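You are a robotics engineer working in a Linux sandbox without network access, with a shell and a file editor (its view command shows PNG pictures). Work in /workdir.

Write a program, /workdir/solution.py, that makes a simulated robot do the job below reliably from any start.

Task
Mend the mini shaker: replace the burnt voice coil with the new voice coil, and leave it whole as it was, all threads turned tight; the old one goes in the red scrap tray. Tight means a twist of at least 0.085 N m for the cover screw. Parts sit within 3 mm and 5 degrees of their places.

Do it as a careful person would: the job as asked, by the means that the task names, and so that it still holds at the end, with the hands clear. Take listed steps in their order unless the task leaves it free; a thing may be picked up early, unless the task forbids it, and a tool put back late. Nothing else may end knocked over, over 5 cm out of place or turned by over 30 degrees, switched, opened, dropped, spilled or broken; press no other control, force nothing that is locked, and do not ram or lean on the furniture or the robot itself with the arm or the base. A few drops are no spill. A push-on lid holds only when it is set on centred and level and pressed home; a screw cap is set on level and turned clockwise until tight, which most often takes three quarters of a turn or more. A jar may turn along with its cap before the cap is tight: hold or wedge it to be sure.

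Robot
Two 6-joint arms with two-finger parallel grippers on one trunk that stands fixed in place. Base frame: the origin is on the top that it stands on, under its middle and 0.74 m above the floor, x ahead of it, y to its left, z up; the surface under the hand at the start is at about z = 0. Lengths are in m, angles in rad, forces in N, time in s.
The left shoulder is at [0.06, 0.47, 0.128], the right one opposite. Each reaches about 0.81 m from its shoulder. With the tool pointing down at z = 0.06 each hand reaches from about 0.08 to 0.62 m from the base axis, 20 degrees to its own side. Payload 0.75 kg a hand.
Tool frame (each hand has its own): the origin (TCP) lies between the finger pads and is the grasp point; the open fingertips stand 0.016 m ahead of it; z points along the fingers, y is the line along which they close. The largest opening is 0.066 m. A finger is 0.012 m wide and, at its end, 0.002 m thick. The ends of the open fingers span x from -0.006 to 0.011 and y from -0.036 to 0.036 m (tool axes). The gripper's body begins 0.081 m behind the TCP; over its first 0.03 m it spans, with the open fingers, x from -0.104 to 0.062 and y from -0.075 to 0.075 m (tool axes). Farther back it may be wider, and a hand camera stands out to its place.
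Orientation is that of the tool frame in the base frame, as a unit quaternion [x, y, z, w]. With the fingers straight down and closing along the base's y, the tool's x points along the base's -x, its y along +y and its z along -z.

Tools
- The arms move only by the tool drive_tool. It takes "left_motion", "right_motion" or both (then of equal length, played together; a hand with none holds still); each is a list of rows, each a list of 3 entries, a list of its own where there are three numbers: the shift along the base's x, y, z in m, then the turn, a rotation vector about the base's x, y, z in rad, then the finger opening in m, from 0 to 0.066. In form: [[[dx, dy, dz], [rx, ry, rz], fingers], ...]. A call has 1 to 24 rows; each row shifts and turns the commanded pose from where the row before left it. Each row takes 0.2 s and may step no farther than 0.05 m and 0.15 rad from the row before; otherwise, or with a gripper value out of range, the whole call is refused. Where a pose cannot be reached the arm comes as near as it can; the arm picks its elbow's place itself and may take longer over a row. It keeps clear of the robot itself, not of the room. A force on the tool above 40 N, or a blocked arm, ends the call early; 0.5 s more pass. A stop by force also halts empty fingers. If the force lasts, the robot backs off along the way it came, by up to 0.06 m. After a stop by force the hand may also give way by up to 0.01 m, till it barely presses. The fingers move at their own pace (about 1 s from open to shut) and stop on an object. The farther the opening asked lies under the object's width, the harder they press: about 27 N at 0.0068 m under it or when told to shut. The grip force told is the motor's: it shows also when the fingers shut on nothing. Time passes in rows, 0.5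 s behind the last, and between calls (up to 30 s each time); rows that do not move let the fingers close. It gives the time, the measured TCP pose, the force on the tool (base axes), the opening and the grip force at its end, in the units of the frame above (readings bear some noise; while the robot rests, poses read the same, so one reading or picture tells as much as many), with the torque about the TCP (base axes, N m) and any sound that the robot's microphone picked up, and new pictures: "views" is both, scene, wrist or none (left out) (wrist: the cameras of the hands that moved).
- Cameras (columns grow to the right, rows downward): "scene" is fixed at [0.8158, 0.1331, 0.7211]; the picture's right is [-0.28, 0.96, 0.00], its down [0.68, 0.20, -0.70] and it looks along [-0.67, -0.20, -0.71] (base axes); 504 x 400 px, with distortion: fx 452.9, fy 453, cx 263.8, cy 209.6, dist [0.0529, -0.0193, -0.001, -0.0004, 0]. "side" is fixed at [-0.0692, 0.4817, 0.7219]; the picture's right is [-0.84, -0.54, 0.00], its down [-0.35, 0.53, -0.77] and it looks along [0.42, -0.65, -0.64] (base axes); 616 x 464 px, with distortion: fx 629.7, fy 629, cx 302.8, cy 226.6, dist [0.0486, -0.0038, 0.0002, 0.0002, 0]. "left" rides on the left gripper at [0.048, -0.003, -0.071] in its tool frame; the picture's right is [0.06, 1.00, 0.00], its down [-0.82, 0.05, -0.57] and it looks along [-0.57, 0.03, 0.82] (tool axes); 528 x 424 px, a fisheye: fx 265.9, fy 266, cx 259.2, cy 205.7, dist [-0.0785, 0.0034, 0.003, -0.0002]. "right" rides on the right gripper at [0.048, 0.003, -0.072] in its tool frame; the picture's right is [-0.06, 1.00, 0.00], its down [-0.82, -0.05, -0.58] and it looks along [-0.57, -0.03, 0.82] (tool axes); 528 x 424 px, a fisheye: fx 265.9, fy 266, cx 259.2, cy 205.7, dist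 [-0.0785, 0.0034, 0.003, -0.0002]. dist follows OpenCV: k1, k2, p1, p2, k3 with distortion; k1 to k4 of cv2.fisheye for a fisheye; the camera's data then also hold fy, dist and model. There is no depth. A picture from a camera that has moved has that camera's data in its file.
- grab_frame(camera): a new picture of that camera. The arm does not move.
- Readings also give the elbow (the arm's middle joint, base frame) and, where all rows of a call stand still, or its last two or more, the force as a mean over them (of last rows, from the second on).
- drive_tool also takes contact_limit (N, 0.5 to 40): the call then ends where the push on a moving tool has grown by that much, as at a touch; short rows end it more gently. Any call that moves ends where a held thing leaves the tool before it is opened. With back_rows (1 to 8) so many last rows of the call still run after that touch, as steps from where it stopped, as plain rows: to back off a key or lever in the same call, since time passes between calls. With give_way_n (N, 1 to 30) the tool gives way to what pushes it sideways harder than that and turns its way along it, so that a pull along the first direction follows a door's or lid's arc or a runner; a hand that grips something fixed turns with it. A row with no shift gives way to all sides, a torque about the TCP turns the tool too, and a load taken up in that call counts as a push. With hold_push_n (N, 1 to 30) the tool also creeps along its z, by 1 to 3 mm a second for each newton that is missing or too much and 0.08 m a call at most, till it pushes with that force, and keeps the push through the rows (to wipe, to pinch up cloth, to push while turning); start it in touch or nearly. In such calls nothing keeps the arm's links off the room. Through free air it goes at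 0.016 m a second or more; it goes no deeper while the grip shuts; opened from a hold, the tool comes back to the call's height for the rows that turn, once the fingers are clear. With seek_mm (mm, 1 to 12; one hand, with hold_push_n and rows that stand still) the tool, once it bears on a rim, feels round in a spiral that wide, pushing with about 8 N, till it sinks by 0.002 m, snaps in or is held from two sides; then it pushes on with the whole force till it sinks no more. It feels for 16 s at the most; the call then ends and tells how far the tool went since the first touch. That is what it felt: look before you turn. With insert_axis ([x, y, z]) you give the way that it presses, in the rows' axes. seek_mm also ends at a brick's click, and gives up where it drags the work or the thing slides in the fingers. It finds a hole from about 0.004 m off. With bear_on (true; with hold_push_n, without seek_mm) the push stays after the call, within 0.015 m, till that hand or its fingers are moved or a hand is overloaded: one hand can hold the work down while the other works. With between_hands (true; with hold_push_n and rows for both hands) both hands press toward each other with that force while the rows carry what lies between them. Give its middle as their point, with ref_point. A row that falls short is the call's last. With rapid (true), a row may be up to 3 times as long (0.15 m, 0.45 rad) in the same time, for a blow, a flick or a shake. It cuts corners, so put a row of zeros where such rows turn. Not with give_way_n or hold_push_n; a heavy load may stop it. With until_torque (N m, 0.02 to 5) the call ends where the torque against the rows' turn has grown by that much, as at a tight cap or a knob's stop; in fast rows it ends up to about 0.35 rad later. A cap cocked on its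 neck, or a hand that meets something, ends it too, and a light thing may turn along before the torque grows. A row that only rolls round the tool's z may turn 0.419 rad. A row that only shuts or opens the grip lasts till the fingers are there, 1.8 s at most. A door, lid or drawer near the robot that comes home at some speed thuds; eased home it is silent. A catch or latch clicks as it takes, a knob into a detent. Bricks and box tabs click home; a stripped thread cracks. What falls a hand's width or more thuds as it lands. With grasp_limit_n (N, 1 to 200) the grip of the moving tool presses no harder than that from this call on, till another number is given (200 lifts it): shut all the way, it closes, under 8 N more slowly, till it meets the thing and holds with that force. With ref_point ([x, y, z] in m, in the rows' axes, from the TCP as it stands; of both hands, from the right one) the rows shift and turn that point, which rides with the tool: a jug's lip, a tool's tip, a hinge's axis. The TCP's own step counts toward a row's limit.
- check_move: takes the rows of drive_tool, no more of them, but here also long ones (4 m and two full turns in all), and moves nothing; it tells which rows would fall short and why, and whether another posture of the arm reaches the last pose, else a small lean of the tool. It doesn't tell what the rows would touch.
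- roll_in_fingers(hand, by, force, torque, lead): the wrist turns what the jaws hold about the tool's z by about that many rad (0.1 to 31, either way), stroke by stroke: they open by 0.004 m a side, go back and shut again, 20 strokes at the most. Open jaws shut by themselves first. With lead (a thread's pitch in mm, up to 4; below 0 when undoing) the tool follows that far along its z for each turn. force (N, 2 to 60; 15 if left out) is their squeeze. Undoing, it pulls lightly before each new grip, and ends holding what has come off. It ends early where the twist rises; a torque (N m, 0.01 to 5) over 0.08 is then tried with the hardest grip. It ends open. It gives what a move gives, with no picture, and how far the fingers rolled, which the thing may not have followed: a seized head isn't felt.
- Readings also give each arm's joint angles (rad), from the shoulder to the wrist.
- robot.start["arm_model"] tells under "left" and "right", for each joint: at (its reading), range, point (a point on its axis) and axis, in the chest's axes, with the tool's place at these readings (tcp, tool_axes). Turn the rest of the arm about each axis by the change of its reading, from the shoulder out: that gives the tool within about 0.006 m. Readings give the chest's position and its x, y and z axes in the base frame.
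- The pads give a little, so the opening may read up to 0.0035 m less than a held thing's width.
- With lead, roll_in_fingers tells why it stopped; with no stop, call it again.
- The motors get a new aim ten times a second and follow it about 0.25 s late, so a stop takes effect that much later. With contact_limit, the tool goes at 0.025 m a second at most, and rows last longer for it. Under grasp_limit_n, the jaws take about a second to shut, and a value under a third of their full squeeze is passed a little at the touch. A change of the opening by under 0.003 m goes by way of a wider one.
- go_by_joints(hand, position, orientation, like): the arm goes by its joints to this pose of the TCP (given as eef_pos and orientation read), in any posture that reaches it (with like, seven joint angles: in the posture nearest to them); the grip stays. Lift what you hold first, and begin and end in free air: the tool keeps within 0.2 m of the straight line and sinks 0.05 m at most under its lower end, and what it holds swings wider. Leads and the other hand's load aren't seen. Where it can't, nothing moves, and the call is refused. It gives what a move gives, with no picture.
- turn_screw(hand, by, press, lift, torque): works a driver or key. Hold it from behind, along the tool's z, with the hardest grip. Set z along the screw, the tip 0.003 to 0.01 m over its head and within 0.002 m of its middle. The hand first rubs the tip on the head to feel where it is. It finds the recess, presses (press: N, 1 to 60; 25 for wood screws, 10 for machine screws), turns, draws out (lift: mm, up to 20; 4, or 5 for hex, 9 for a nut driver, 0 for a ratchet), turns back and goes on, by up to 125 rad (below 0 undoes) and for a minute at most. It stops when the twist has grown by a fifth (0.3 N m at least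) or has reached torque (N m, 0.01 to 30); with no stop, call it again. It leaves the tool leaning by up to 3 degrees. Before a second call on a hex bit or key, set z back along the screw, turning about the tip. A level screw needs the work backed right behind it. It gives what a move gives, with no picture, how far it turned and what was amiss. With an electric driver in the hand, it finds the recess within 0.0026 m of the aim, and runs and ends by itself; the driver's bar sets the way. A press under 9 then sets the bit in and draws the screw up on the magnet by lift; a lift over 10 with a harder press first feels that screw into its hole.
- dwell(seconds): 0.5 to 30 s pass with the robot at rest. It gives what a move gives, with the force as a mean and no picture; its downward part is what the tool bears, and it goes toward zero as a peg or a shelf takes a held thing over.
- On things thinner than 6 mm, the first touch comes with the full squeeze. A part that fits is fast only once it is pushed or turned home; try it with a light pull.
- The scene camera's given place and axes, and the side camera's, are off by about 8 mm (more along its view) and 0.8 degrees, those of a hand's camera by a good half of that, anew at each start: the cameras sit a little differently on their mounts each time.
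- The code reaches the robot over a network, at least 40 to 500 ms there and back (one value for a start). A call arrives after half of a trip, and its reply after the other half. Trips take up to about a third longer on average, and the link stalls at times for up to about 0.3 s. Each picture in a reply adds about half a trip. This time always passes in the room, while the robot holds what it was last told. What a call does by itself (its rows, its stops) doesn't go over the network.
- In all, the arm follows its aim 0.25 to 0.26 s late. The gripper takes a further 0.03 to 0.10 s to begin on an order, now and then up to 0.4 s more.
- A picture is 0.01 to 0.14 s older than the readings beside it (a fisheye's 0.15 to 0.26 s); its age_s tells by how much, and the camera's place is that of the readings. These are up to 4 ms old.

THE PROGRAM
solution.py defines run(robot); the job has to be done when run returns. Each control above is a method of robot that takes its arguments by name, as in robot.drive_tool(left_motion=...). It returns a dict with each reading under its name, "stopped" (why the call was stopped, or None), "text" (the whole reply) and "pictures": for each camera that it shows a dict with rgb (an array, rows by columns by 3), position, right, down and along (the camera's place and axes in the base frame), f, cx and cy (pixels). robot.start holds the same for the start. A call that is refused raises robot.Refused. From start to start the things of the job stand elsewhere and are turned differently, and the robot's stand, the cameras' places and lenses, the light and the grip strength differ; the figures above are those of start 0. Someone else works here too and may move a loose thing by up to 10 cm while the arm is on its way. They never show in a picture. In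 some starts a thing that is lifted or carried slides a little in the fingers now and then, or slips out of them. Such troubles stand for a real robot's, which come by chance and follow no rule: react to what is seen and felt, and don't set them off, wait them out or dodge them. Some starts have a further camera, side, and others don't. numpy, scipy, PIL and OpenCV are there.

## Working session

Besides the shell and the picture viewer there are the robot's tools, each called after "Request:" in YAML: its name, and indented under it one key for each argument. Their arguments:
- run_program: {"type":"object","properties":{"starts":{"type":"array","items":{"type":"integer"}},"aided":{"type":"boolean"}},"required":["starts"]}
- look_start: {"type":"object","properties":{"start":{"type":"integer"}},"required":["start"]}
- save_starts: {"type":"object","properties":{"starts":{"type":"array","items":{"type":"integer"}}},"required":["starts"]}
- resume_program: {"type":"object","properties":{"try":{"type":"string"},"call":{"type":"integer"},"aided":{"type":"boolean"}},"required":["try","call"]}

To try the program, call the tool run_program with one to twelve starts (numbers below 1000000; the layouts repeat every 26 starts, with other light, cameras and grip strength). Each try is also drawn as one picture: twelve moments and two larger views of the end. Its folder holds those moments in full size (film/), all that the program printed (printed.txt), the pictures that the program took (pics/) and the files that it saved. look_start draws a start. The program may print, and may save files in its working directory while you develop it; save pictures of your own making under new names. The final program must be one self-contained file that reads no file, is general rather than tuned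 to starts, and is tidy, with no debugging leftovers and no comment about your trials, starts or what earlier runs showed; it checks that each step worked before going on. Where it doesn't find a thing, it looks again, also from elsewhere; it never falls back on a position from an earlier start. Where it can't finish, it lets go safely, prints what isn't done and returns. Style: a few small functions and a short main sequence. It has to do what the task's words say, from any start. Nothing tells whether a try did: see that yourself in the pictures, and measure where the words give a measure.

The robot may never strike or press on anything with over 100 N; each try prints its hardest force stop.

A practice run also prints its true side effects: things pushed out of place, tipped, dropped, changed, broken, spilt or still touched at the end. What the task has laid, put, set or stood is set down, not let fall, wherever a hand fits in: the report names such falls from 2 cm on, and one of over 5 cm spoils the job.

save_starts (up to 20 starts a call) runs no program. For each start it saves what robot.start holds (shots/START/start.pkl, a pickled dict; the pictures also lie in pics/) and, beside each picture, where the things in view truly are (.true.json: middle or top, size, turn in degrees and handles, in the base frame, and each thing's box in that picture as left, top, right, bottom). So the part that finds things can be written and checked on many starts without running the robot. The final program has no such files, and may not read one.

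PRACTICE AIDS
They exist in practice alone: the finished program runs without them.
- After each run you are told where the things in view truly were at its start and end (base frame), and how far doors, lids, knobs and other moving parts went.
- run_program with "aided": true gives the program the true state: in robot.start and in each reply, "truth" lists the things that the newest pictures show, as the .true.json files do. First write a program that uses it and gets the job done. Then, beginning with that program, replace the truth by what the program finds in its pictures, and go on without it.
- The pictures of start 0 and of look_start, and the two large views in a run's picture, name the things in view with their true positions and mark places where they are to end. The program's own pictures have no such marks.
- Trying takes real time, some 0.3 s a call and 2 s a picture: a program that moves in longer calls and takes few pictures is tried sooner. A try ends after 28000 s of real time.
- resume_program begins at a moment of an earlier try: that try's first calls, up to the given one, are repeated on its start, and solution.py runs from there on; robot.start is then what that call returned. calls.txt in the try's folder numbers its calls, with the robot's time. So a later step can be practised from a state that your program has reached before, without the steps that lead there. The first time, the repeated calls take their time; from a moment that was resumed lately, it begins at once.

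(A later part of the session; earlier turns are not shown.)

```bash
cd /workdir && cat src/bench.py src/carry.py
```

```text
# ---------------------------------------------------------------- finding things and getting about

ROUGH = np.array([0.012, 0.012, 0.012, 0.06, 0.06, 0.15])  # how far off a pose may be before a picture is fitted
FRESH = np.array([0.005, 0.005, 0.005, 0.02, 0.02, 0.08])
CLOSE = np.array([0.0015, 0.0015, 0.0007, 0.003, 0.003, 0.02])
SLID = np.array([0.004, 0.0007, 0.003, 0.02, 0.06, 0.03])  # likewise, in the fingers and in the tool's axes
SLANTED = np.array([0.005, 0.005, 0.005, 0.12, 0.12, 0.12])  # likewise, for a thing that doesn't stand upright
OVER = 0.14  # at this height an empty hand passes over everything
LOOKOUTS = [(0.2, 0.4), (0.2, 0.13), (0.29, 0.1), (0.37, 0.13), (0.36, 0.34)]  # for the left hand; the first is also its rest
GROUND = np.moveaxis(np.mgrid[0.05:0.48:0.005, -0.5:0.5:0.005, 0:1][..., 0], 0, -1)


def vantage(hand, point, distance, swing=0.0, pitch=0.0):
    """A tool pose from which the hand's camera has the point in plain view."""
    back = hand.mount[:3, 3] + max(distance, OVER + 0.073 - point[2]) * np.array([-0.26, 0, 0.966])
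    return hand.leaning(hanging(point, hand.heading(point) + swing, pitch) @ pose(-back), point)


def lookout(hand, x, y):
    return hanging([x, y * np.sign(hand.chain.shoulder[1]), 0.25])


def bare_mat(view):
    """Which cells of GROUND show as bare mat."""
    pixels = view.project(GROUND)
    shade = view.sample(pixels, cv2.blur(view.rgb, (3, 3))) / MAT
    plain = (shade.max(-1) < 1.13 * shade.min(-1)) & (shade[..., 1] > 0.45)
    return view.shows(pixels) & (plain | (view.sample(pixels, view.glare.astype(np.float32)) > 0.5))


class Bench:
    """The two hands, and what they have seen of the things."""

    def __init__(self, robot):
        self.right, self.left = self.hands = [Hand(robot, side) for side in ("right", "left")]
        self.shaker = Thing("shaker", BODY, dark, 0.0, 0.076, np.pi)
        self.cover = Thing("cover", COVER, white, 0.067, 0.091, np.pi, pinch=0.0855, width=0.0355, gate=0.0153)
        self.ring = Thing("flexure ring", RING, warm(0.62, 0.95), 0.062, 0.0823, np.pi / 3, 0.077, 0.0181, gate=0.041)
        self.old_coil = voice_coil("burnt coil", BURNT, SOOT, dark)
        self.new_coil = voice_coil("new coil", COPPER, DULL_COPPER, warm(0.15, 0.9))
        self.tray = Thing("scrap tray", TRAY, warm(-0.3, 0.2), 0.0, 0.03, np.pi)
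        self.key = Thing("hex key", KEY, warm(0.2, 0.6), 0.0, 0.11, np.pi, pinch=0.1005, width=0.0148, gate=0.032)
        self.holder = Thing("key's holder", HOLDER, None, 0.0, 0.04)
        self.screws = [Thing("cover screw", SCREW, dark, 0.06, HEAD_TOP) for _ in SIDES]
        for part in (self.cover, self.ring, self.old_coil):
            part.local, part.carrier = np.eye(4), self.shaker
        for screw, side in zip(self.screws, SIDES):
            screw.local, screw.carrier = pose([side * SCREW_X, 0, 0]), self.cover
        self.holder.local, self.holder.carrier = np.eye(4), self.key
        self.things = [self.shaker, self.cover, self.ring, self.old_coil, self.new_coil, self.tray, self.key,
                       self.holder] + self.screws
        self.busy, self.bare = None, None

    def fit(self, view, thing, frame, spread, axes=np.eye(3)):
        """The thing's pose near frame as the picture has it, and the share of its edges that show there."""
        camera, solids, riders, others = inv(view.frame), thing.fallen if frame[2, 2] < 0.5 else thing.solids, [], []
        for other in self.things:
            if other is self.cover and other.carrier is thing:
                solids = solids + other.solids
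            elif other.on(thing) is not None:
                riders += [(other.solids, other.on(thing))] * (other is not thing)
            elif other.at is not None:
                others.append((other.solids, camera @ other.at))
        if frame[2, 2] < 0.9 and thing.carrier is None:
            spread = np.maximum(spread, SLANTED)
        centre = inv(frame) @ pose(apply(frame, UP * thing.middle), axes)
        fitted, share = fit_pose(view, solids, camera @ frame, spread, centre, riders, others)
        return view.frame @ fitted, share

    def track(self, view, thing, spread=FRESH, axes=np.eye(3)):
        """Whether the thing shows about where it was; if so, its pose is put right."""
        frame, share = self.fit(view, thing, thing.at, spread, axes)
        if share > FOUND:
            thing.set(frame, thing.carrier)
        return share > FOUND

    def spot(self, view, thing, spread=FRESH):
        """Whether the thing shows anywhere in the picture; if so, its pose is put right."""
        frames = [frame for frame in guesses(view, thing) if self.plausible(view, thing, frame)]
        frame, share = max((self.fit(view, thing, frame, spread) for frame in frames[:6]), key=lambda fit: fit[1], default=(None, 0))
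        if share > FOUND / 2:
            frame, share = self.fit(view, thing, frame, spread)
        if share > SURE:
            if thing.period and thing.at is not None:
                frame = frame @ upright((0, 0, 0), thing.period * round((yaw_of(thing.at) - yaw_of(frame)) / thing.period))
            thing.set(frame)
        return share > SURE

    def plausible(self, view, thing, frame):
        """Whether the thing, at frame, would be on the working part of the bench and in plain view."""
        point, others = apply(frame, UP * thing.middle), [(other.solids, inv(view.frame) @ other.at) for other in self.around(thing)]
        return 0.03 < point[0] < 0.52 and abs(point[1]) < 0.6 and min(hand.distance(point) for hand in self.hands) > 0.14 \
            and unit(view.frame[:3, 3] - point)[2] > 0.6 and view.shows(view.project(apply(frame, thing.skin))).mean() > 0.75 \
            and np.isinf(trace(others, unit(apply(inv(view.frame), [point])))[0][0])

    def around(self, carrier):
        """The things of known place that neither are the carrier nor ride on it."""
        return [thing for thing in self.things if thing.at is not None and thing.on(carrier) is None]

    def held(self, hand):
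        return next((thing for thing in self.things if thing.carrier is hand), None)

    def clear(self, tool, opening, taken):
        """Whether a gripper at that pose keeps off the bench and off everything but the thing that it takes."""
        points = np.vstack([apply(thing.at, thing.skin) for thing in self.around(taken)] + [GROUND.reshape(-1, 3) - 0.002 * UP])
        x, y, z = apply(inv(tool), points).T
        least, most, thick = (np.interp(-z, GIRTH[:, 0], column) for column in GIRTH.T[1:])
        beyond = np.abs(y) - opening / 2
        return not np.any((z < 0.018) & (z > -0.15) & (x > least - 0.003) & (x < most + 0.003) & (beyond < thick + 0.003)
                          & ((beyond > -0.012) | (z < -0.05)))

    def go(self, hand, target, grip=None):
        """Takes the hand to target, over whatever stands in the way and with the other hand at rest."""
        if self.busy not in (None, hand):
            self.rest(self.busy)
        self.busy = hand
        if target is None:
            raise Trouble(f"a place is out of the {hand.side} hand's reach")
        step = gap(target, hand.at)
        if np.hypot(*step[:2]) > 0.012 or np.linalg.norm(step[3:]) > 0.2:
            height = self.headroom(hand, target)
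            for frame, opening in ((hand.at, None), (target, grip)):
                if frame[2, 3] < height - 0.003:
                    hand.move(hand.leaning(raised(frame, height - frame[2, 3])), grip=opening, wiggle=False)
        hand.move(target, grip=grip)

    def rest(self, hand):
        self.busy = hand
        self.go(hand, lookout(hand, *LOOKOUTS[0]))
        self.busy = None

    def headroom(self, hand, target):
        """How high the tool has to pass on its way to target."""
        held = self.held(hand)
        if held is None:
            return OVER
        way, top = np.linspace(hand.at[:2, 3], target[:2, 3], 20), 0.04
        for thing in self.around(hand):
            if np.linalg.norm(way - thing.point()[:2], axis=1).min() < thing.radius + 0.1:
                top = max(top, thing.point(thing.top)[2])
        return top + 0.02 + max(hand.at[2, 3] - apply(held.at, held.skin)[:, 2].min(), 0.017)

    def views(self, hands):
        """Pictures from each lookout of these hands in turn."""
        for hand in hands:
            for place in LOOKOUTS:
                self.go(hand, lookout(hand, *place), WIDE)
                yield hand.look()

    def nearest(self, thing):
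        """The empty hands, the one nearest to the thing first."""
        hands = [hand for hand in self.hands if not self.held(hand)]
        return hands if thing.at is None else sorted(hands, key=lambda hand: hand.distance(thing.point()))

    def inspect(self, thing, hand):
        """A close picture that shows the thing where it was, or near there; None if there is none."""
        for swing in (0.0, 0.9, -0.9, 0.0):
            self.go(hand, vantage(hand, thing.point(thing.top), 0.12 + thing.radius / 2, swing), WIDE)
            view = hand.look()
            if self.track(view, thing):
                return view
            self.spot(view, thing)
        return None

    def find(self, thing, hand=None):
        """Gives a good picture of the thing, seeking it over the bench if it isn't where it was."""
        lookouts = self.views(self.nearest(thing))
        while thing.at is None or not (close := self.inspect(thing, hand or self.nearest(thing)[0])):
            if not any(self.spot(view, thing) for view in lookouts):
                raise Trouble(f"the {thing.name} can't be found")
        return close

    def survey(self):
        """Looks over the whole bench, for the loose things and for bare mat."""
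        self.bare, missing = np.zeros(GROUND.shape[:2], bool), [self.key, self.tray, self.new_coil]
        for view in self.views(self.hands):
            self.bare |= bare_mat(view)
            missing = [thing for thing in missing if not self.spot(view, thing)]

    def wake(self):
        """Finds the shaker, and each hand's own errors from pictures of it."""
        for hand in self.hands:
            hand.jump(hand.joints_for(lookout(hand, *LOOKOUTS[0])))
        if not any(self.spot(view, self.shaker, ROUGH) for view in self.views(self.hands)):
            raise Trouble("the shaker can't be found")
        anchor = None
        for hand in self.nearest(self.shaker):
            anchor = self.calibrate(hand, anchor)

    def calibrate(self, hand, anchor):
        sightings = []
        for stand in [(0.25, 0, 0), (0.26, 0, 0.5), (0.19, 1.2, 0), (0.19, -1.2, 0), (0.16, 0, 0)] * 2:
            self.go(hand, vantage(hand, self.shaker.point(0.07), *stand), WIDE)
            view = hand.look()
            if (sightings and self.track(view, self.shaker, 2 * FRESH)) or self.spot(view, self.shaker, ROUGH):
                sightings.append((hand.q, inv(view.frame) @ self.shaker.at))
                self.shaker.set(hand.calibrate(sightings, anchor))
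            if len(sightings) == 5:
                hand.mounts = None
                return self.shaker.at
        raise Trouble(f"the {hand.side} hand's camera can't make out the shaker")


# ---------------------------------------------------------------- carrying

LIFT, HOVER = 0.052, 0.035  # straight up by these, any part is clear of its seat, and the fingers of any part
FACET = np.pi / 4  # the fingers sit firmest on the cover's boss and the ring's hub at multiples of this from their axes
SWINGS = FACET * np.array([0, 1, -1, 2, -2, 3, -3, 4])
SPIRAL = [np.zeros(3)] * 2 + [rot(UP * 2.4 * k) @ [0.0005 * np.sqrt(k), 0, 0] for k in range(2, 10)]


def gripping(thing, frame, yaw, pitch):
    """The tool's pose in which the fingers have the thing, standing at frame."""
    return hanging(apply(frame, UP * thing.pinch), yaw, pitch) @ pose(-PAD)


def workable(bench, hand, thing, tool, stretch=STRETCH):
    """Whether the hand can come down to that pose, with its fingers open for the thing."""
    return hand.reaches(raised(tool, LIFT)) and hand.reaches(tool, stretch=stretch) and bench.clear(tool, thing.opening, thing)


def plan(bench, thing, goal, keep_yaw):
    """The hand, its yaw and pitch for taking the thing to goal, and by how much it turns on the way; or None."""
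    fits = lambda frame, yaw: workable(bench, hand, thing, gripping(thing, frame, yaw, pitch), stretch)
    for stretch, pitch in [(FIRM, pitch) for pitch in np.arange(5) / 10] + [(STRETCH, pitch) for pitch in np.arange(8) / 10]:
        for hand in sorted(bench.hands, key=lambda hand: max(hand.distance(goal[:3, 3]), hand.distance(thing.point()))):
            begin, end = hand.heading(thing.point()), hand.heading(goal[:3, 3])
            turns = [yaw_of(goal) - yaw_of(thing.at)] if keep_yaw else end - begin + SWINGS
            square = wrap(yaw_of(thing.at) - begin, FACET) if thing.period else 0.0
            for yaw in begin + square + SWINGS:
                for turn in turns if fits(thing.at, yaw) else ():
                    if fits(goal, yaw + turn):
                        return hand, yaw, pitch, turn
    return None


def check_hold(bench, hand):
    """Looks at how the held thing sits in the fingers. Gives that picture."""
    thing, view = bench.held(hand), hand.look()
    if hand.width < thing.width - 0.004 or not any(bench.track(view, thing, wider * SLID, hand.at[:3, :3]) for wider in (1, 3)):
        raise Trouble(f"the {thing.name} has slipped in the fingers")
    return view


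def check_aim(bench, hand, base, spread):
    """Looks at the held thing, and at the base that it is bound for."""
    view = check_hold(bench, hand)
    if base and not bench.track(view, base, spread):
        raise Trouble(f"the {base.name} has been moved")


def pick(bench, hand, thing, tool):
    """Takes the thing and lifts it clear; tool gives the hand's pose for wherever the thing is."""
    bench.go(hand, raised(tool(), HOVER), thing.opening)
    if not bench.track(hand.look(), thing.carrier or thing):
        raise Trouble(f"the {thing.name} has been moved")
    hand.move(raised(tool(), 0.004), 0.01)
    hand.settle(tool(), 0.001, 0.0012)
    if not -0.003 < hand.open_to(0.0) - thing.width < 0.005:
        raise Trouble(f"the fingers missed the {thing.name}")
    thing.set(thing.at, hand)
    thing.local[1, 3] -= apply(thing.local, UP * thing.pinch)[1]
    taken = hand.at
    hand.move(raised(taken, 0.02), 0.004, free=False, wiggle=False)
    hand.move(raised(taken, LIFT), 0.01)
    check_hold(bench, hand)


def hover(bench, hand, base, aim):
    """Brings the held thing over the base, following that if it has been moved. aim gives the hand's pose."""
    for _ in range(3):
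        bench.go(hand, aim())
        view = check_hold(bench, hand)
        if base is None or bench.track(view, base):
            return
        if not (base.colour and bench.spot(view, base)):
            bench.find(base)
    raise Trouble(f"the {base.name} doesn't show under the hand")


def sink(bench, thing, place):
    """Lowers the held thing onto its place. Where it is held up, it is lifted and tried a little aside."""
    hand, base, snug = thing.carrier, place.carrier, place.carrier in (bench.shaker, bench.holder)
    aim = lambda height, aside=np.zeros(3): pose(aside + UP * height) @ place.at @ inv(thing.local)
    hover(bench, hand, base, lambda: aim(LIFT))
    gate = thing.gate if snug else 0.001
    for aside in SPIRAL:
        hand.move(aim(gate + 0.006, aside), 0.01)
        check_aim(bench, hand, base, CLOSE)
        hand.settle(hand.arched(aim(gate, aside), 0.003), 0.0004 if snug else 0.002, 0.0015)
        hand.lower(aim(0, aside))
        hand.relax()
        check_aim(bench, hand, base, CLOSE)
        gate = min(gate, left := gap(thing.at, place.at)[2])
        if left < (0.0025 if snug else 0.008):
            return
    raise Trouble(f"the {thing.name} won't go into its place")


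def release(bench, hand):
    """Lets go of what is held and draws the hand back."""
    thing = bench.held(hand)
    thing.set(thing.at)
    hand.relax(thing.opening)
    hand.move(raised(hand.at, HOVER), 0.01)


def put(bench, thing, place):
    hand = thing.carrier
    sink(bench, thing, place)
    release(bench, hand)
    view = hand.look()
    if not (bench.track(view, thing) and sits(bench, view, thing, place)):
        raise Trouble(f"the {thing.name} doesn't sit right")


def sits(bench, view, thing, place):
    """Whether the thing, just seen in that picture, is in its place; in the shaker it rides on that from now on."""
    base = place.carrier
    miss = lambda: apply(inv(place.at), thing.point()) - UP * thing.middle
    if np.linalg.norm(miss()) > 0.08 or (base and not bench.track(view, base)):
        return False
    if base is not bench.shaker:
        return bool(np.all(np.abs(miss()) < ([0.045, 0.04, 0.03] if base is bench.tray else 0.008)))
    if np.linalg.norm(miss()) > 0.0025 or thing.tilt > 0.06 or (thing.period and abs(gap(thing.at, place.at)[5]) > 0.06):
        return False
    thing.local, thing.carrier = place.local, base
    return True


def free_spots(bench, thing, radius, hands):
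    """Points of bare mat, with that much room around them and within reach of all these hands; the nearest first."""
    away = lambda point: np.linalg.norm(GROUND[..., :2] - point[:2], axis=-1)
    room = ndimage.distance_transform_edt(bench.bare) * 0.005
    for other in bench.around(thing):
        room = np.minimum(room, away(other.point()) - other.radius - 0.02)
    cost = away(thing.point()) + 4 * np.maximum(radius + 0.035 - room, 0)
    for hand in hands:
        cost += 3 * np.maximum(np.abs(away(hand.chain.shoulder) - 0.39) - 0.13, 0)
    cost[(room < radius + 0.005) | (np.abs(GROUND[..., 0] - 0.28) > 0.14)] = np.inf
    while np.isfinite(cost).any():
        point = GROUND.reshape(-1, 3)[cost.argmin()]
        cost[away(point) < 0.04] = np.inf
        yield point


def set_down(bench, hand, pitch, swings=SWINGS):
    """Sets what is held on bare mat by feel, with the tool at that pitch."""
    thing = bench.held(hand)
    for spot in free_spots(bench, thing, max(thing.radius, 0.045), [hand]):
        for swing in swings:
            tool = hanging(spot, hand.heading(spot) + swing, pitch)
            tool = pose(spot - apply(tool @ thing.local, UP * thing.middle)) @ tool
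            tool = raised(tool, -apply(tool @ thing.local, thing.skin)[:, 2].min())
            if workable(bench, hand, thing, tool) and hand.reaches(raised(tool, 2 * LIFT)):
                bench.go(hand, raised(tool, 2 * LIFT))
                hand.move(raised(tool, 0.012), 0.015)
                hand.lower(tool)
                return release(bench, hand)
    raise Trouble(f"there is no room for the {thing.name}")


def stand_up(bench, coil):
    """Stands a lying coil on its foot, by a swing of the wrist; it is first laid a better way round if need be."""
    hand = bench.nearest(coil)[0]
    tool = lambda: raised(gripping(coil, coil.at, np.arctan2(coil.at[1, 2], coil.at[0, 2]) + flip, pitch), 0.0015)
    for flip, pitch in [(0, -0.6)] + [(flip, pitch) for pitch in (0, 0.2, -0.2, 0.4, -0.4) for flip in (0, np.pi)]:
        if workable(bench, hand, coil, tool()):
            pick(bench, hand, coil, tool)
            if pitch > -0.6:
                return set_down(bench, hand, pitch, [np.pi / 2, -np.pi / 2])
            set_down(bench, hand, 1.02)
            return coil.set(upright(coil.point(coil.foot) * [1, 1, 0] - UP * coil.foot))
    raise Trouble(f"the {coil.name} lies out of the fingers' reach")


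def transfer(bench, thing, place, keep_yaw=False):
    """Takes the thing to its place with one hand. Gives False if neither hand can."""
    way, planned = plan(bench, thing, place.at, keep_yaw), thing.at
    if way is None:
        return False
    hand, yaw, pitch, turn = way
    place = Placed(place.local @ upright((0, 0, 0), yaw_of(thing.at) + turn - yaw_of(place.at)), place.carrier)
    for wanted in filter(None, (place.carrier, thing.carrier or thing)):
        bench.find(wanted, hand)
    if np.linalg.norm(gap(thing.at, planned)[:3]) > 0.015:
        raise Trouble(f"the {thing.name} has been moved")
    pick(bench, hand, thing, lambda: gripping(thing, thing.at, yaw, pitch))
    put(bench, thing, place)
    return True


def park(bench, thing, hands=None):
    """Sets the thing aside on the mat."""
    spots = free_spots(bench, thing, thing.radius, hands or bench.nearest(thing)[:1])
    if not any(transfer(bench, thing, Placed(pose(spot - UP * thing.foot))) for spot in spots):
        raise Trouble(f"there is no room for the {thing.name}")


def take_off(bench, thing):
    """Sees to it that the part is out of the shaker and on the mat."""
    if thing.carrier is None:
        bench.find(thing)
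    if thing.point(thing.foot)[2] > 0.02:
        park(bench, thing)


def bring(bench, thing, base, height=0.0):
    """Puts the thing into its seat in the shaker, or into the tray; by way of the mat, if it has to change hands."""
    place = Placed(pose(UP * height), base)
    if base.at is None:
        bench.find(base)
    for _ in range(4):
        if thing.carrier is None and sits(bench, bench.find(thing), thing, place):
            return
        if thing.tilt > 1 and not thing.period:
            stand_up(bench, thing)
        elif transfer(bench, thing, place, bool(thing.period)):
            return
        else:
            park(bench, thing, bench.hands)
    raise Trouble(f"the {thing.name} can't be brought to the {base.name}")
```

```bash
cd /workdir && cat src/screws.py src/main.py src/dev.py; cat tmp/sum.sh tmp/ed.py tmp/lib.py tmp/calls.py tmp/drv.py tmp/lastfits.py
```

```text
# ---------------------------------------------------------------- the screws

STROKE, STROKES, ASTRIDE = 5.4, 16, 0.018
ALONG = np.array([0.0003, 0.0003, 0.003, 0.001, 0.001, 0.001])  # how far off a screw's pose may be
SWEEP, PRESS, TIGHT = 0.8, 0.0015, 0.15


def rise(screw):
    return screw.local[2, 3]


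def astride(hand, screw, yaw):
    """The tool's pose with the fingertips beside the screw's head."""
    tips = screw.point(0.0777 - rise(screw) / 2)
    return hand.leaning(hanging(tips, yaw) @ pose(-TIPS), tips)


def approach(bench, screw):
    hand = bench.nearest(screw)[0]
    bench.find(bench.shaker, hand)
    bench.go(hand, astride(hand, screw, hand.heading(screw.point())) @ pose(-0.015 * UP), ASTRIDE)
    hand.relax()
    return hand


def face(hand, swing):
    """Rolls the open fingers till they are turned by swing from the arm's heading."""
    angle = wrap(yaw_of(hand.at) - hand.heading(hand.at[:3, 3])) - swing
    if abs(angle) > 0.01:
        hand.roll(angle, until_torque=0.25)


def gauge(bench, hand, screw):
    """How far the screw stands out, as seen from over the middle of the shaker."""
    outward = np.arctan2(*(screw.point() - bench.shaker.point())[1::-1])
    face(hand, np.clip(wrap(outward - hand.heading(screw.point())), -STROKE / 2, STROKE / 2))
    view = hand.look()
    if not bench.track(view, bench.shaker, np.array([1, 1, 0.2, 0.2, 0.2, 1]) * FRESH):
        raise Trouble("the shaker has been moved")
    fits = [bench.fit(view, screw, raised(screw.at, height - rise(screw)), ALONG) for height in (0.001, 0.003, 0.005)]
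    frame, share = max(fits, key=lambda fit: fit[1])
    if share < FOUND:
        raise Trouble("a cover screw isn't in its hole")
    screw.local[2, 3] = (inv(bench.cover.at) @ frame)[2, 3]
    return rise(screw)


def stroke(hand, screw, angle):
    """Turns the screw with the fingertips."""
    face(hand, angle / 2)
    hand.settle(astride(hand, screw, hand.heading(screw.point()) + angle / 2), 0.0008, 0.0012 + max(rise(screw), 0) / 3)
    if 0.006 < hand.open_to(0.0) < 0.011:
        hand.roll(angle)
    if not 0.006 < hand.width < 0.011:
        raise Trouble("the fingers have lost a cover screw")
    hand.open_to(ASTRIDE)


def spin(bench, screw, angle, near_end, spare):
    """Strokes the screw round till its height has been near the end for so many spare strokes."""
    hand = approach(bench, screw)
    for _ in range(STROKES):
        spare -= near_end(gauge(bench, hand, screw))
        stroke(hand, screw, angle)
        if not spare:
            return hand.move(raised(hand.at, HOVER), 0.01)
    raise Trouble("a cover screw doesn't follow the fingers")


def undo(bench, screw):
    spin(bench, screw, -STROKE, lambda height: height > 0.005, 3)


def run_in(bench, screw):
    spin(bench, screw, STROKE, lambda height: height < 0.0008, 2)


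def over_head(hand, hold, screw, swing):
    """The tool's pose, with the key at hold in it, that has the key upright and its tip on the screw's head."""
    head = screw.point(HEAD_TOP)
    tool = pose(head - UP * KEY_TIP) @ inv(hold)
    return turned(tool, head, UP * (hand.heading(head) + swing - yaw_of(tool)))


def take_key(bench):
    """Takes the key, pitched so that its tip is in the camera's view and both screws are within reach."""
    key = bench.key
    bench.find(key)
    hand = bench.nearest(key)[0]
    yaw = lambda: hand.heading(key.point()) + wrap(yaw_of(key.at) - hand.heading(key.point()), np.pi)
    for stretch, pitch in [(stretch, pitch) for stretch in (FIRM, STRETCH) for pitch in np.arange(0.45, 0.8, 0.05)]:
        hold = inv(gripping(key, key.at, yaw(), pitch)) @ key.at
        if hand.reaches(*(raised(over_head(hand, hold, screw, SWEEP), 0.006) for screw in bench.screws), stretch=stretch):
            bench.holder.set(key.at)
            return pick(bench, hand, key, lambda: gripping(key, key.at, yaw(), pitch))
    raise Trouble("the screws are out of the key's reach")


def swing_key(hand, aim, miss, aside):
    """Swings the key clockwise with its tip lightly on the head. Gives where it ended, and whether the screw is tight."""
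    offset, twists = aside - PRESS * UP, [0.0, 0.0]
    for swing in np.linspace(SWEEP, -SWEEP, 21):
        hand.move(aim(swing, offset), free=False)
        twists.append(hand.twist)
        offset[:2] -= 0.5 * (miss() - aside)[:2]
        offset[2] = np.clip(miss()[2] - 0.001, -0.0045, offset[2])
        if np.mean(twists[-3:]) > TIGHT or np.hypot(*miss()[:2]) > 0.004:
            break
    return swing, np.mean(twists[-3:]) > TIGHT and miss()[2] < -0.0018


def tighten(bench, screw):
    """Swings the key on the screw's head, afresh each time, till it has dropped in and the twist is there."""
    if bench.key.carrier is None:
        take_key(bench)
    key, hand = bench.key, bench.key.carrier
    aim = lambda swing, offset: pose(offset) @ over_head(hand, key.local, screw, swing)
    miss = lambda: key.point(KEY_TIP) - screw.point(HEAD_TOP)
    hover(bench, hand, bench.shaker, lambda: aim(-SWEEP, 0.02 * UP))
    for aside in SPIRAL:
        for swing in np.linspace(-SWEEP, SWEEP, 11):
            hand.move(aim(swing, 0.006 * UP))
        check_aim(bench, hand, bench.shaker, CLOSE)
        hand.settle(aim(SWEEP, aside / 2 + 0.002 * UP), 0.0005, 0.001)
        swing, tight = swing_key(hand, aim, miss, aside / 2)
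        hand.move(aim(swing + 0.1, miss()[2] * UP), free=False)
        hand.move(aim(swing + 0.1, 0.008 * UP), 0.004, free=False)
        if tight:
            return
    raise Trouble("the key won't take hold in a cover screw")


def return_key(bench):
    key, place = bench.key, Placed(np.eye(4), bench.holder)
    if key.carrier is None and not sits(bench, bench.find(key), key, place):
        take_key(bench)
    if key.carrier:
        put(bench, key, place)


# ---------------------------------------------------------------- the job

TRIES = 6


def recover(bench):
    """After a mishap, takes the busy hand up into free air, and has it set down any part that it still holds."""
    hand = bench.busy
    thing = bench.held(hand)
    if thing and hand.width < thing.width - 0.004:
        thing.set(thing.at)
    if not bench.held(hand):
        hand.relax(min(hand.width + 0.01, WIDE) if hand.width > 0.003 else None)
    hand.move(hand.leaning(raised(hand.at, LIFT if hand.at[2, 3] < 0.18 else 0.0)), 0.01, free=False)
    hand.jump(hand.q + hand.sag)
    if bench.held(hand) not in (None, bench.key):
        set_down(bench, hand, np.arcsin(-hand.at[2, 0]))


def attempt(robot, bench, step, *things):
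    """Tries a step till it has worked. Gives whether it has."""
    for tries in range(TRIES):
        try:
            if tries and bench.busy:
                recover(bench)
            step(bench, *things)
            return True
        except (Trouble, robot.Refused) as trouble:
            print(f"Trouble: {trouble}.")
    return False


def withdraw(bench):
    if bench.key.carrier:
        return_key(bench)
    if bench.busy:
        recover(bench)
        bench.rest(bench.busy)


def run(robot):
    bench = Bench(robot)
    first, second = bench.screws
    steps = [("finding the shaker", Bench.wake),
             ("looking over the bench", Bench.survey),
             ("undoing the first screw", undo, first),
             ("undoing the second screw", undo, second),
             ("taking the cover off", take_off, bench.cover),
             ("taking the flexure ring out", take_off, bench.ring),
             ("scrapping the burnt coil", bring, bench.old_coil, bench.tray, 0.004 - bench.old_coil.foot),
             ("fitting the new coil", bring, bench.new_coil, bench.shaker),
             ("fitting the flexure ring", bring, bench.ring, bench.shaker),
             ("fitting the cover", bring, bench.cover, bench.shaker),
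             ("running the first screw in", run_in, first),
             ("running the second screw in", run_in, second),
             ("tightening the first screw", tighten, first),
             ("tightening the second screw", tighten, second),
             ("putting the key back", return_key)]
    while steps and attempt(robot, bench, *steps[0][1:]):
        steps.pop(0)
    attempt(robot, bench, withdraw)
    print("Not done: " + ", ".join(step[0] for step in steps) + "." if steps else "The shaker is mended.")


# ---- development logging
import pickle as _pk, time as _time, traceback as _tb
np.set_printoptions(precision=2, suppress=True, linewidth=180)
LOG = []; DEV = {}; _print = print
def say(*a):
    r = DEV.get('spy')
    with open('say.txt', 'a') as f: _print('[%d %.0f]' % (r.n, r.t) if r else '', *a, file=f)
def mm(g): return np.r_[g[:3]*1e3, np.degrees(g[3:])].round(1)
class Spy:
    def __init__(s, robot):
        s._r = robot; s.start = robot.start; s.Refused = robot.Refused; s.n = 0; s.t = 0; s.truth = robot.start.get('truth', []); DEV['spy'] = s
    def __getattr__(s, name):
        f = getattr(s._r, name)
        def call(*a, **k):
            s.n += 1; r = f(*a, **k); s.t = r.get('time', s.t)
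            LOG.append(dict(name=name, args=k, n=s.n, reply={x: y for x, y in r.items() if x != 'pictures'}))
            if r.get('truth'): s.truth = r['truth']
            if r.get('stopped'): say('STOPPED', r['stopped'])
            snd = [l for l in r.get('text', '').split('\n') if 'sound' in l.lower() or 'heard' in l.lower()]
            if snd: say('SOUND', snd)
            return r
        return call
def truth(name): return [(np.round(np.array(t['centre'])*1e3).tolist(), t['yaw'], t['tilt']) for t in DEV['spy'].truth if t['name'] == name and 'centre' in t]
def _snap(b): return [(t.at if isinstance(t.carrier, Hand) else t.local, b.things.index(t.carrier) if isinstance(t.carrier, Thing) else None) for t in b.things]
_look = Hand.look
def _looked(self, *a, **k):
    v = _look(self, *a, **k); v.n = DEV['spy'].n + DEV.get('base', 0)
    LOG.append(dict(name='look', n=v.n, side=self.side, at=self.at, mount=self.mount, width=self.width, things=_snap(DEV['bench']))); v.entry = LOG[-1]; return v
Hand.look = _looked
_drive = Hand.drive
def _driven(self, steps, grip=None, **k):
    import sys; f = sys._getframe(1); who = []
    while f and len(who) < 6: who.append(f.f_code.co_name); f = f.f_back
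    try: return _drive(self, steps, grip, **k)
    finally:
        try: slack = self.slack
        except Exception: slack = np.zeros(6)
        LOG[-1].update(side=self.side, at=self.at, slack=slack, sag=self.sag.copy(), q=self.q.copy(), who=[w for w in who if w not in ('send', 'g', '_lowered')], things=_snap(DEV['bench']), N=DEV['spy'].n + DEV.get('base', 0))
Hand.drive = _driven
_fit = Bench.fit
def _fitted(self, view, thing, frame, spread, *a, **k):
    f, share = _fit(self, view, thing, frame, spread, *a, **k); m = pose(UP * thing.middle)
    LOG.append(dict(name='fit', n=view.n, thing=self.things.index(thing), axes=a, before=frame, after=f, share=share, spread=spread, view=view.frame, things=_snap(self)))
    say('  fit', thing.name, '%.2f' % share, 'at', (apply(f, UP*thing.middle)*1e3).round(1), 'yaw %.0f tilt %.1f' % (np.degrees(yaw_of(f)), np.degrees(np.arccos(min(1, f[2,2])))), 'moved', mm(gap(f @ m, frame @ m)))
    return f, share
Bench.fit = _fitted
_init = Bench.__init__
def _inited(self, robot): DEV['bench'] = self; _init(self, robot)
Bench.__init__ = _inited
def keep(tag):
    b = DEV['bench']
    objs = b.hands + b.things
    enc = lambda v: ('ref', objs.index(v)) if any(v is o for o in objs) else v
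    st = dict(objs=[{k: enc(v) for k, v in o.__dict__.items() if k not in ('robot', 'chain', 'solids', 'fallen', 'skin', 'colour', 'stances')} for o in objs],
              bench={k: enc(v) for k, v in b.__dict__.items() if k in ('busy', 'bare')}, start={k: v for k, v in DEV['start'].items() if k != 'truth'}, n=DEV['spy'].n + DEV.get('base', 0))
    _pk.dump(st, open(f'state_{tag}.pkl', 'wb')); say('KEPT', tag, st['n'])
def back(robot, path):
    st = _pk.load(open(path, 'rb')); robot.start = DEV['start'] = st['start']; b = Bench(robot); objs = b.hands + b.things; DEV['base'] = st['n']
    dec = lambda v: objs[v[1]] if isinstance(v, tuple) and len(v) == 2 and isinstance(v[0], str) and v[0] == 'ref' else v
    for o, d in zip(objs, st['objs']): o.__dict__.update({k: dec(v) for k, v in d.items() if k not in ('foot', 'top', 'radius', 'pinch', 'middle', 'gate', 'opening') and not (k == 'width' and isinstance(o, Thing))})
    b.__dict__.update({k: dec(v) for k, v in st['bench'].items()})
    return b
def dev(main):
    def run(robot):
        DEV['start'] = robot.start; t0 = _time.process_time()
        try: main(Spy(robot))
        except Exception: say(_tb.format_exc()); _print(_tb.format_exc()[-300:])
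        finally:
            say('END cpu %.0f' % (_time.process_time() - t0)); _pk.dump(LOG, open('log.pkl', 'wb'))
    return run
def _wrap(name):
    f = globals().get(name)
    if f is None: return
    def g(*a, **k):
        r = f(*a, **k); say(name, *[x.name for x in a if isinstance(x, Thing)], '->', r if name != 'plan' or r is None else (r[0].side, np.round(r[1:], 2))); return r
    globals()[name] = g
for _n in ('plan', 'gauge', 'sits', 'pick', 'sink', 'tighten', 'recover', 'stand_up', 'set_down'): _wrap(_n)
_swing = swing_key
def swing_key(hand, aim, miss, aside):
    T = []; m0 = miss()
    def m(): T.append((DEV['spy'].n, hand.twist, miss()[2])); return miss()
    r = _swing(hand, aim, m, aside); T = np.array(sorted({t[0]: t for t in T}.values()))
    say('SWING', np.round(r, 2), 'from', (m0 * 1e3).round(1), 'to', (miss() * 1e3).round(1), '\n    tw', ' '.join('%d' % round(100 * t) for t in T[:, 1]), '\n    z ', ' '.join('%.1f' % (1e3 * t) for t in T[:, 2])); return r
_lower = Hand.lower
def _lowered(self, target, *a, **k):
    m = mm(gap(self.at, target)); r = _lower(self, target, *a, **k); say('lowered from', m[:3], 'miss', mm(gap(self.at, target))); return r
Hand.lower = _lowered
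_attempt = attempt
def print(*a):
    say('PRINT', *a)
    if not str(a[0]).startswith('Trouble'): _print(*a)
    else: say('   in', ' > '.join(f.name for f in _tb.extract_tb(__import__('sys').exc_info()[2]) if f.name not in ('g', 'attempt', '_driven', '_lowered')))
def attempt(robot, bench, step, *things):
    DEV['step'] = k = DEV.get('step', -1) + 1
    if k < DEV.get('skip', 0): return True
    say('STEP', k, step.__name__); r = _attempt(robot, bench, step, *things)
    if r and k < 15: keep(str(k + 1))
    return r
_run = run
def resume(run_dir, k):
    """goes on with step k from the state kept in that run"""
    def main(robot):
        b = back(robot, f'/workdir/runs/{run_dir}/state_{k}.pkl'); DEV['skip'] = k
        real = globals()['Bench']
        class Same:
            wake, survey = real.wake, real.survey
            def __new__(cls, robot): globals()['Bench'] = real; return b
        globals()['Bench'] = Same; _run(robot)
    return dev(main)
run = dev(_run)
#!/bin/bash
# sum.sh run [starts]: digest of say.txt
cd /workdir/runs; r=$1; shift
for d in $(if [ $# = 0 ]; then ls -d ${r}_start*; else for s in "$@"; do echo ${r}_start$s; done; fi); do echo "== $d"
grep -E "${P:-lowered|gauge c|STEP|PRINT|^.*   in |SWING|SOUND|Error|END}" $d/say.txt | cut -c1-190 | awk '/gauge c/{printf "%.1f ", $NF*1000; next} /STEP/{printf "\n%s] %s %s: ", $1,$4,$5; next} /lowered/{sub(/.*miss \[ */,""); printf "(%s %s %s) ",$1,$2,$3; next}{printf "\n    %s ", $0}' | grep -vE "^\[[0-9]+\] (0 wake|1 survey): $"; done
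def sub(f,a,b):
    f='/workdir/src/'+f; s=open(f).read(); assert s.count(a)==1,(f,a,s.count(a)); open(f,'w').write(s.replace(a,b))
def cut(f,a,b,new):
    f='/workdir/src/'+f; s=open(f).read(); i=s.index(a); j=len(s) if b is None else s.index(b,i+1); open(f,'w').write(s[:i]+new+s[j:])
import pickle,sys,glob,json,os
from PIL import Image
for f in ('kin','vis','models','hand','bench'): exec(open(f'/workdir/src/{f}.py').read())
np.set_printoptions(precision=2, suppress=True, linewidth=200)
def mm(g): return np.r_[g[:3]*1e3, np.degrees(g[3:])].round(1)
class _R: start=pickle.load(open('/workdir/shots/0/start.pkl','rb'))
def load(run):
    """bench, views (each with .entry, .fits)"""
    run=run if run.startswith('/') else '/workdir/runs/'+run
    L=pickle.load(open(run+'/log.pkl','rb')); b=Bench(_R); V=[]
    files=sorted((f for f in glob.glob(run+'/pics/*.json') if not os.path.basename(f).startswith('000') and 'true' not in f), key=lambda f:int(os.path.basename(f).split('_')[0]))
    looks=[e for e in L if e['name']=='look']; files=files[-len(looks):]
    for e,f in zip(looks,files):
        d=json.load(open(f)); d['rgb']=np.array(Image.open(f[:-4]+'png').convert('RGB')); v=View(d); v.entry=e; v.n=e['n']; v.file=f
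        v.fits=[x for x in L if x['name']=='fit' and x['n']==e['n']]
        h=b.right if e['side']=='right' else b.left; h.mount=e['mount']; h.width=e['width']; h.mask(v)
        v.frame=v.fits[0]['view'] if v.fits else e['at']@e['mount']; V.append(v)
    return b,V
def restore(b,things):
    for t,(f,c) in zip(b.things,things): t.local=f; t.carrier=None if c is None else b.things[c]
def draw(v,pts=(),box=None,sc=1,shade=True):
    rgb=v.rgb.copy()
    if shade: rgb[v.hidden]=rgb[v.hidden]*.7+[0,0,.3]
    im=cv2.resize((rgb[:,:,::-1].clip(0,1)*255).astype(np.uint8),None,fx=sc,fy=sc,interpolation=cv2.INTER_CUBIC if sc>1 else cv2.INTER_AREA)
    for p,c in pts:
        for q in p: cv2.circle(im,tuple(np.round((q+.5)*sc-.5).astype(int)),1 if sc>1.5 else 0,c,-1)
    if box is not None:
        im=cv2.copyMakeBorder(im,1500,1500,1500,1500,cv2.BORDER_CONSTANT); b=(np.array(box)*sc+1500).astype(int); im=im[b[1]:b[3],b[0]:b[2]].copy()
    cv2.putText(im,str(v.n),(3,14),0,.5,(0,255,255),1)
    return im
def show(b,v,t,frame,half=90,sc=2):
    t.set(frame,t.carrier); cam=inv(v.frame); w=[t]+[b.cover]*(b.cover.carrier is t); m=sum((p.fallen if frame[2,2]<.5 else p.solids for p in w),[]); others=[(o.solids,cam@o.at) for o in b.things if o.at is not None and o not in w]
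    P,px,N,ch=outline(v,m,cam@frame,others); off,st=find_edges(v,px,N,ch,2); c=np.round(v.project(apply(frame,UP*t.middle))).clip(0,528)
    ok=(st>.25)&(abs(off)<.8)
    return draw(v,[(px[ok],(0,255,0)),(px[~ok],(0,0,255))],None if half is None else np.r_[c-half,c+half],sc)
def showfit(b,v,f,half=90,sc=2):
    restore(b,f['things']); t=b.things[f['thing']]
    im=show(b,v,t,f['after'],half,sc); cv2.putText(im,'%s %.2f'%(t.name,f['share']),(45,14),0,.5,(0,255,255),1); return im
def sheet(ims,cols,name='/workdir/tmp/m.png'):
    h=max(i.shape[0] for i in ims); w=max(i.shape[1] for i in ims); W=np.zeros((h*((len(ims)+cols-1)//cols),w*cols,3),np.uint8)
    for j,i in enumerate(ims): W[j//cols*h:j//cols*h+i.shape[0],j%cols*w:j%cols*w+i.shape[1]]=i
    cv2.imwrite(name,W)
exec(open('/workdir/tmp/lib.py').read())
L=pickle.load(open('/workdir/runs/'+sys.argv[1]+'/log.pkl','rb')); a,b=int(sys.argv[2]),int(sys.argv[3])
for e in L:
    if e['name']=='drive_tool' and a<=e['n']<=b and 'at' in e:
        r=e['reply']; s=e['side']; rows=e['args'][s+'_motion']
        print(e['n'],'%.0f'%r['time'],'/'.join(e['who'][:3]),len(rows),'tcp',(e['at'][:3,3]*1e3).round(1),'q6 %.2f'%e['q'][5],'slack',(e['slack']*1e3).round().astype(int),'w %.1f'%(r[s+'_gripper_width']*1e3),r['stopped'] or '', [l for l in r['text'].split('\n') if not l.startswith(('left_','right_','chest','time'))] if 'text' in os.environ else '')
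exec(open('/workdir/tmp/lib.py').read())
# drv.py run from to thing height : tool pose relative to a point on the thing's axis
run,a,z,I,H=sys.argv[1],int(sys.argv[2]),int(sys.argv[3]),int(sys.argv[4]),float(sys.argv[5])
b=Bench(_R); L=pickle.load(open(f'/workdir/runs/{run}/log.pkl','rb'))
for e in L:
    if 'N' in e and a<=e['N']<=z:
        restore(b,e['things']); t=b.things[I]; s=e['side']; r=e['reply']; at=e['at']
        p=t.point(H); rows=e['args'][s+'_motion']
        print(e['N'],s[0],'/'.join(e['who'][:3]),len(rows),'in tool',(apply(inv(at),p)*1e3).round(1),'tcp',(at[:3,3]*1e3).round(1),'yaw %.0f lean %.1f'%(np.degrees(yaw_of(at)),np.degrees(np.arccos(-at[2,2]))),'w %.1f'%(r[s+'_gripper_width']*1e3),'slack',(e['slack']*1e3).round().astype(int),'tw %.2f'%r[s+'_wrist_torque'][2],'F',np.round(r[s+'_contact_force']).astype(int),'STOP' if r['stopped'] else '')
exec(open('/workdir/tmp/lib.py').read())
# lastfits.py n runs...: the best fit of each thing in the last n looks
n=int(sys.argv[1]); ims=[]
for run in sys.argv[2:]:
    b,V=load(run)
    for v in V[-n:]:
        if not v.fits: continue
        I=[f['thing'] for f in v.fits]; i=I[-1] if 'first' not in os.environ else I[0]
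        f=max((f for f in v.fits if f['thing']==i),key=lambda f:f['share']); ims.append(showfit(b,v,f,90,2))
sheet(ims,min(n,4) if n>1 else 4)
```

```bash
cd /workdir && tmp/sum.sh 039 28 29 32; grep KEPT runs/039_start{28,29,32}/say.txt | grep -E "KEPT (6|7)"
```

```text
== 039_start28

[49] 2 undo: -0.2 0.6 1.4 2.2 1.6 1.7 4.8 5.5 6.2 5.5 
[138] 3 undo: -0.1 0.7 1.5 2.0 3.1 4.1 4.7 5.6 5.2 5.3 
[216] 4 take_off: (-1. 0.9 1.3) 
[246] 5 take_off: (0.9 0.9 0.5) 
[276] 6 bring: (1.3 -1.4 1.6) 
[314] 7 bring: 
    [334 640] PRINT Trouble: the right hand was at the end of its reach. 
    [334 640]    in bring > stand_up > set_down > move > send > drive 
say('STEP',] r =: 
    TypeError: unsupported operand type(s) for -: 'NoneType' and 'float' 
    [334 640] END cpu 22 
== 039_start29

[53] 2 undo: -0.0 0.6 1.4 2.0 3.0 4.1 5.0 5.8 6.4 5.8 
[138] 3 undo: -0.2 0.5 1.2 2.0 2.7 3.9 4.7 5.6 5.3 5.4 
[232] 4 take_off: (0.5 0.2 0.7) 
[262] 5 take_off: (0.5 0.3 0.7) 
[292] 6 bring: (0.4 2.8 1.1) 
[329] 7 bring: 
    [332 534] PRINT Trouble: the new coil lies out of the fingers' reach. 
    [332 534]    in bring > stand_up 
    [337 540] PRINT Trouble: the new coil lies out of the fingers' reach. 
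    [337 540]    in bring > stand_up 
    [344 551] PRINT Trouble: the new coil lies out of the fingers' reach. 
    [344 551]    in bring > stand_up 
    [349 559] PRINT Trouble: the new coil lies out of the fingers' reach. 
    [349 559]    in bring > stand_up 
    [354 565] PRINT Trouble: the new coil lies out of the fingers' reach. 
    [354 565]    in bring > stand_up 
    [359 572] PRINT Trouble: the new coil lies out of the fingers' reach. 
    [359 572]    in bring > stand_up 
[359] 8 withdraw: 
    [363 579] PRINT Not done: fitting the new coil, fitting the flexure ring, fitting the cover, running the first screw in, running the second screw in, tightening the first screw, tightening t 
    [363 579] END cpu 24 
== 039_start32

[55] 2 undo: -0.2 0.7 1.4 2.1 2.6 4.1 5.0 5.9 6.3 6.4 
[140] 3 undo: -0.2 0.7 1.3 2.0 2.4 2.3 5.2 6.1 5.8 
[217] 4 take_off: (-0.1 1. 0.4) 
[248] 5 take_off: (0.1 -0.1 -0.2) 
[277] 6 bring: (0.5 1.3 1.7) 
[308] 7 bring: 
    [315 543] PRINT Trouble: the right hand was at the end of its reach. 
    [315 543]    in bring > stand_up > pick > move > send > drive (0.2 0.7 -1.) (0.6 2.2 -1.3) (0.2 1.6 -1.2) (1.2 1.2 -1.4) 
    [418 726] PRINT Trouble: the new coil can't be brought to the shaker. 
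    [418 726]    in bring (1.1 1.6 -1.) (0.8 1.3 -1.2) (0.5 -0.2 -1.2) (-0.2 0.9 -1.1) 
    [519 904] PRINT Trouble: the new coil can't be brought to the shaker. 
    [519 904]    in bring (0.8 0.4 -1.) (1.2 1.5 -1.4) (0.8 1.3 -1.) (0. 1.5 -0.9) 
    [618 1078] PRINT Trouble: the new coil can't be brought to the shaker. 
    [618 1078]    in bring (0.6 -0. -1.2) (0.5 1.6 -1.) (0.8 1.6 -1.) (0.1 1.3 -1.) 
    [718 1252] PRINT Trouble: the new coil can't be brought to the shaker. 
    [718 1252]    in bring (0.2 0.7 -1.2) (0.4 1.6 -1.3) (0.5 1.6 -1.3) (1. 0.3 -1.) 
    [819 1427] PRINT Trouble: the new coil can't be brought to the shaker. 
    [819 1427]    in bring 
[819] 8 withdraw: 
    [825 1441] PRINT Not done: fitting the new coil, fitting the flexure ring, fitting the cover, running the first screw in, running the second screw in, tightening the first screw, tightening  
    [825 1441] END cpu 35 
runs/039_start28/say.txt:[276 530] KEPT 6 276
runs/039_start28/say.txt:[314 596] KEPT 7 314
runs/039_start29/say.txt:[292 479] KEPT 6 292
runs/039_start29/say.txt:[329 529] KEPT 7 329
runs/039_start32/say.txt:[277 480] KEPT 6 277
runs/039_start32/say.txt:[308 526] KEPT 7 308
```

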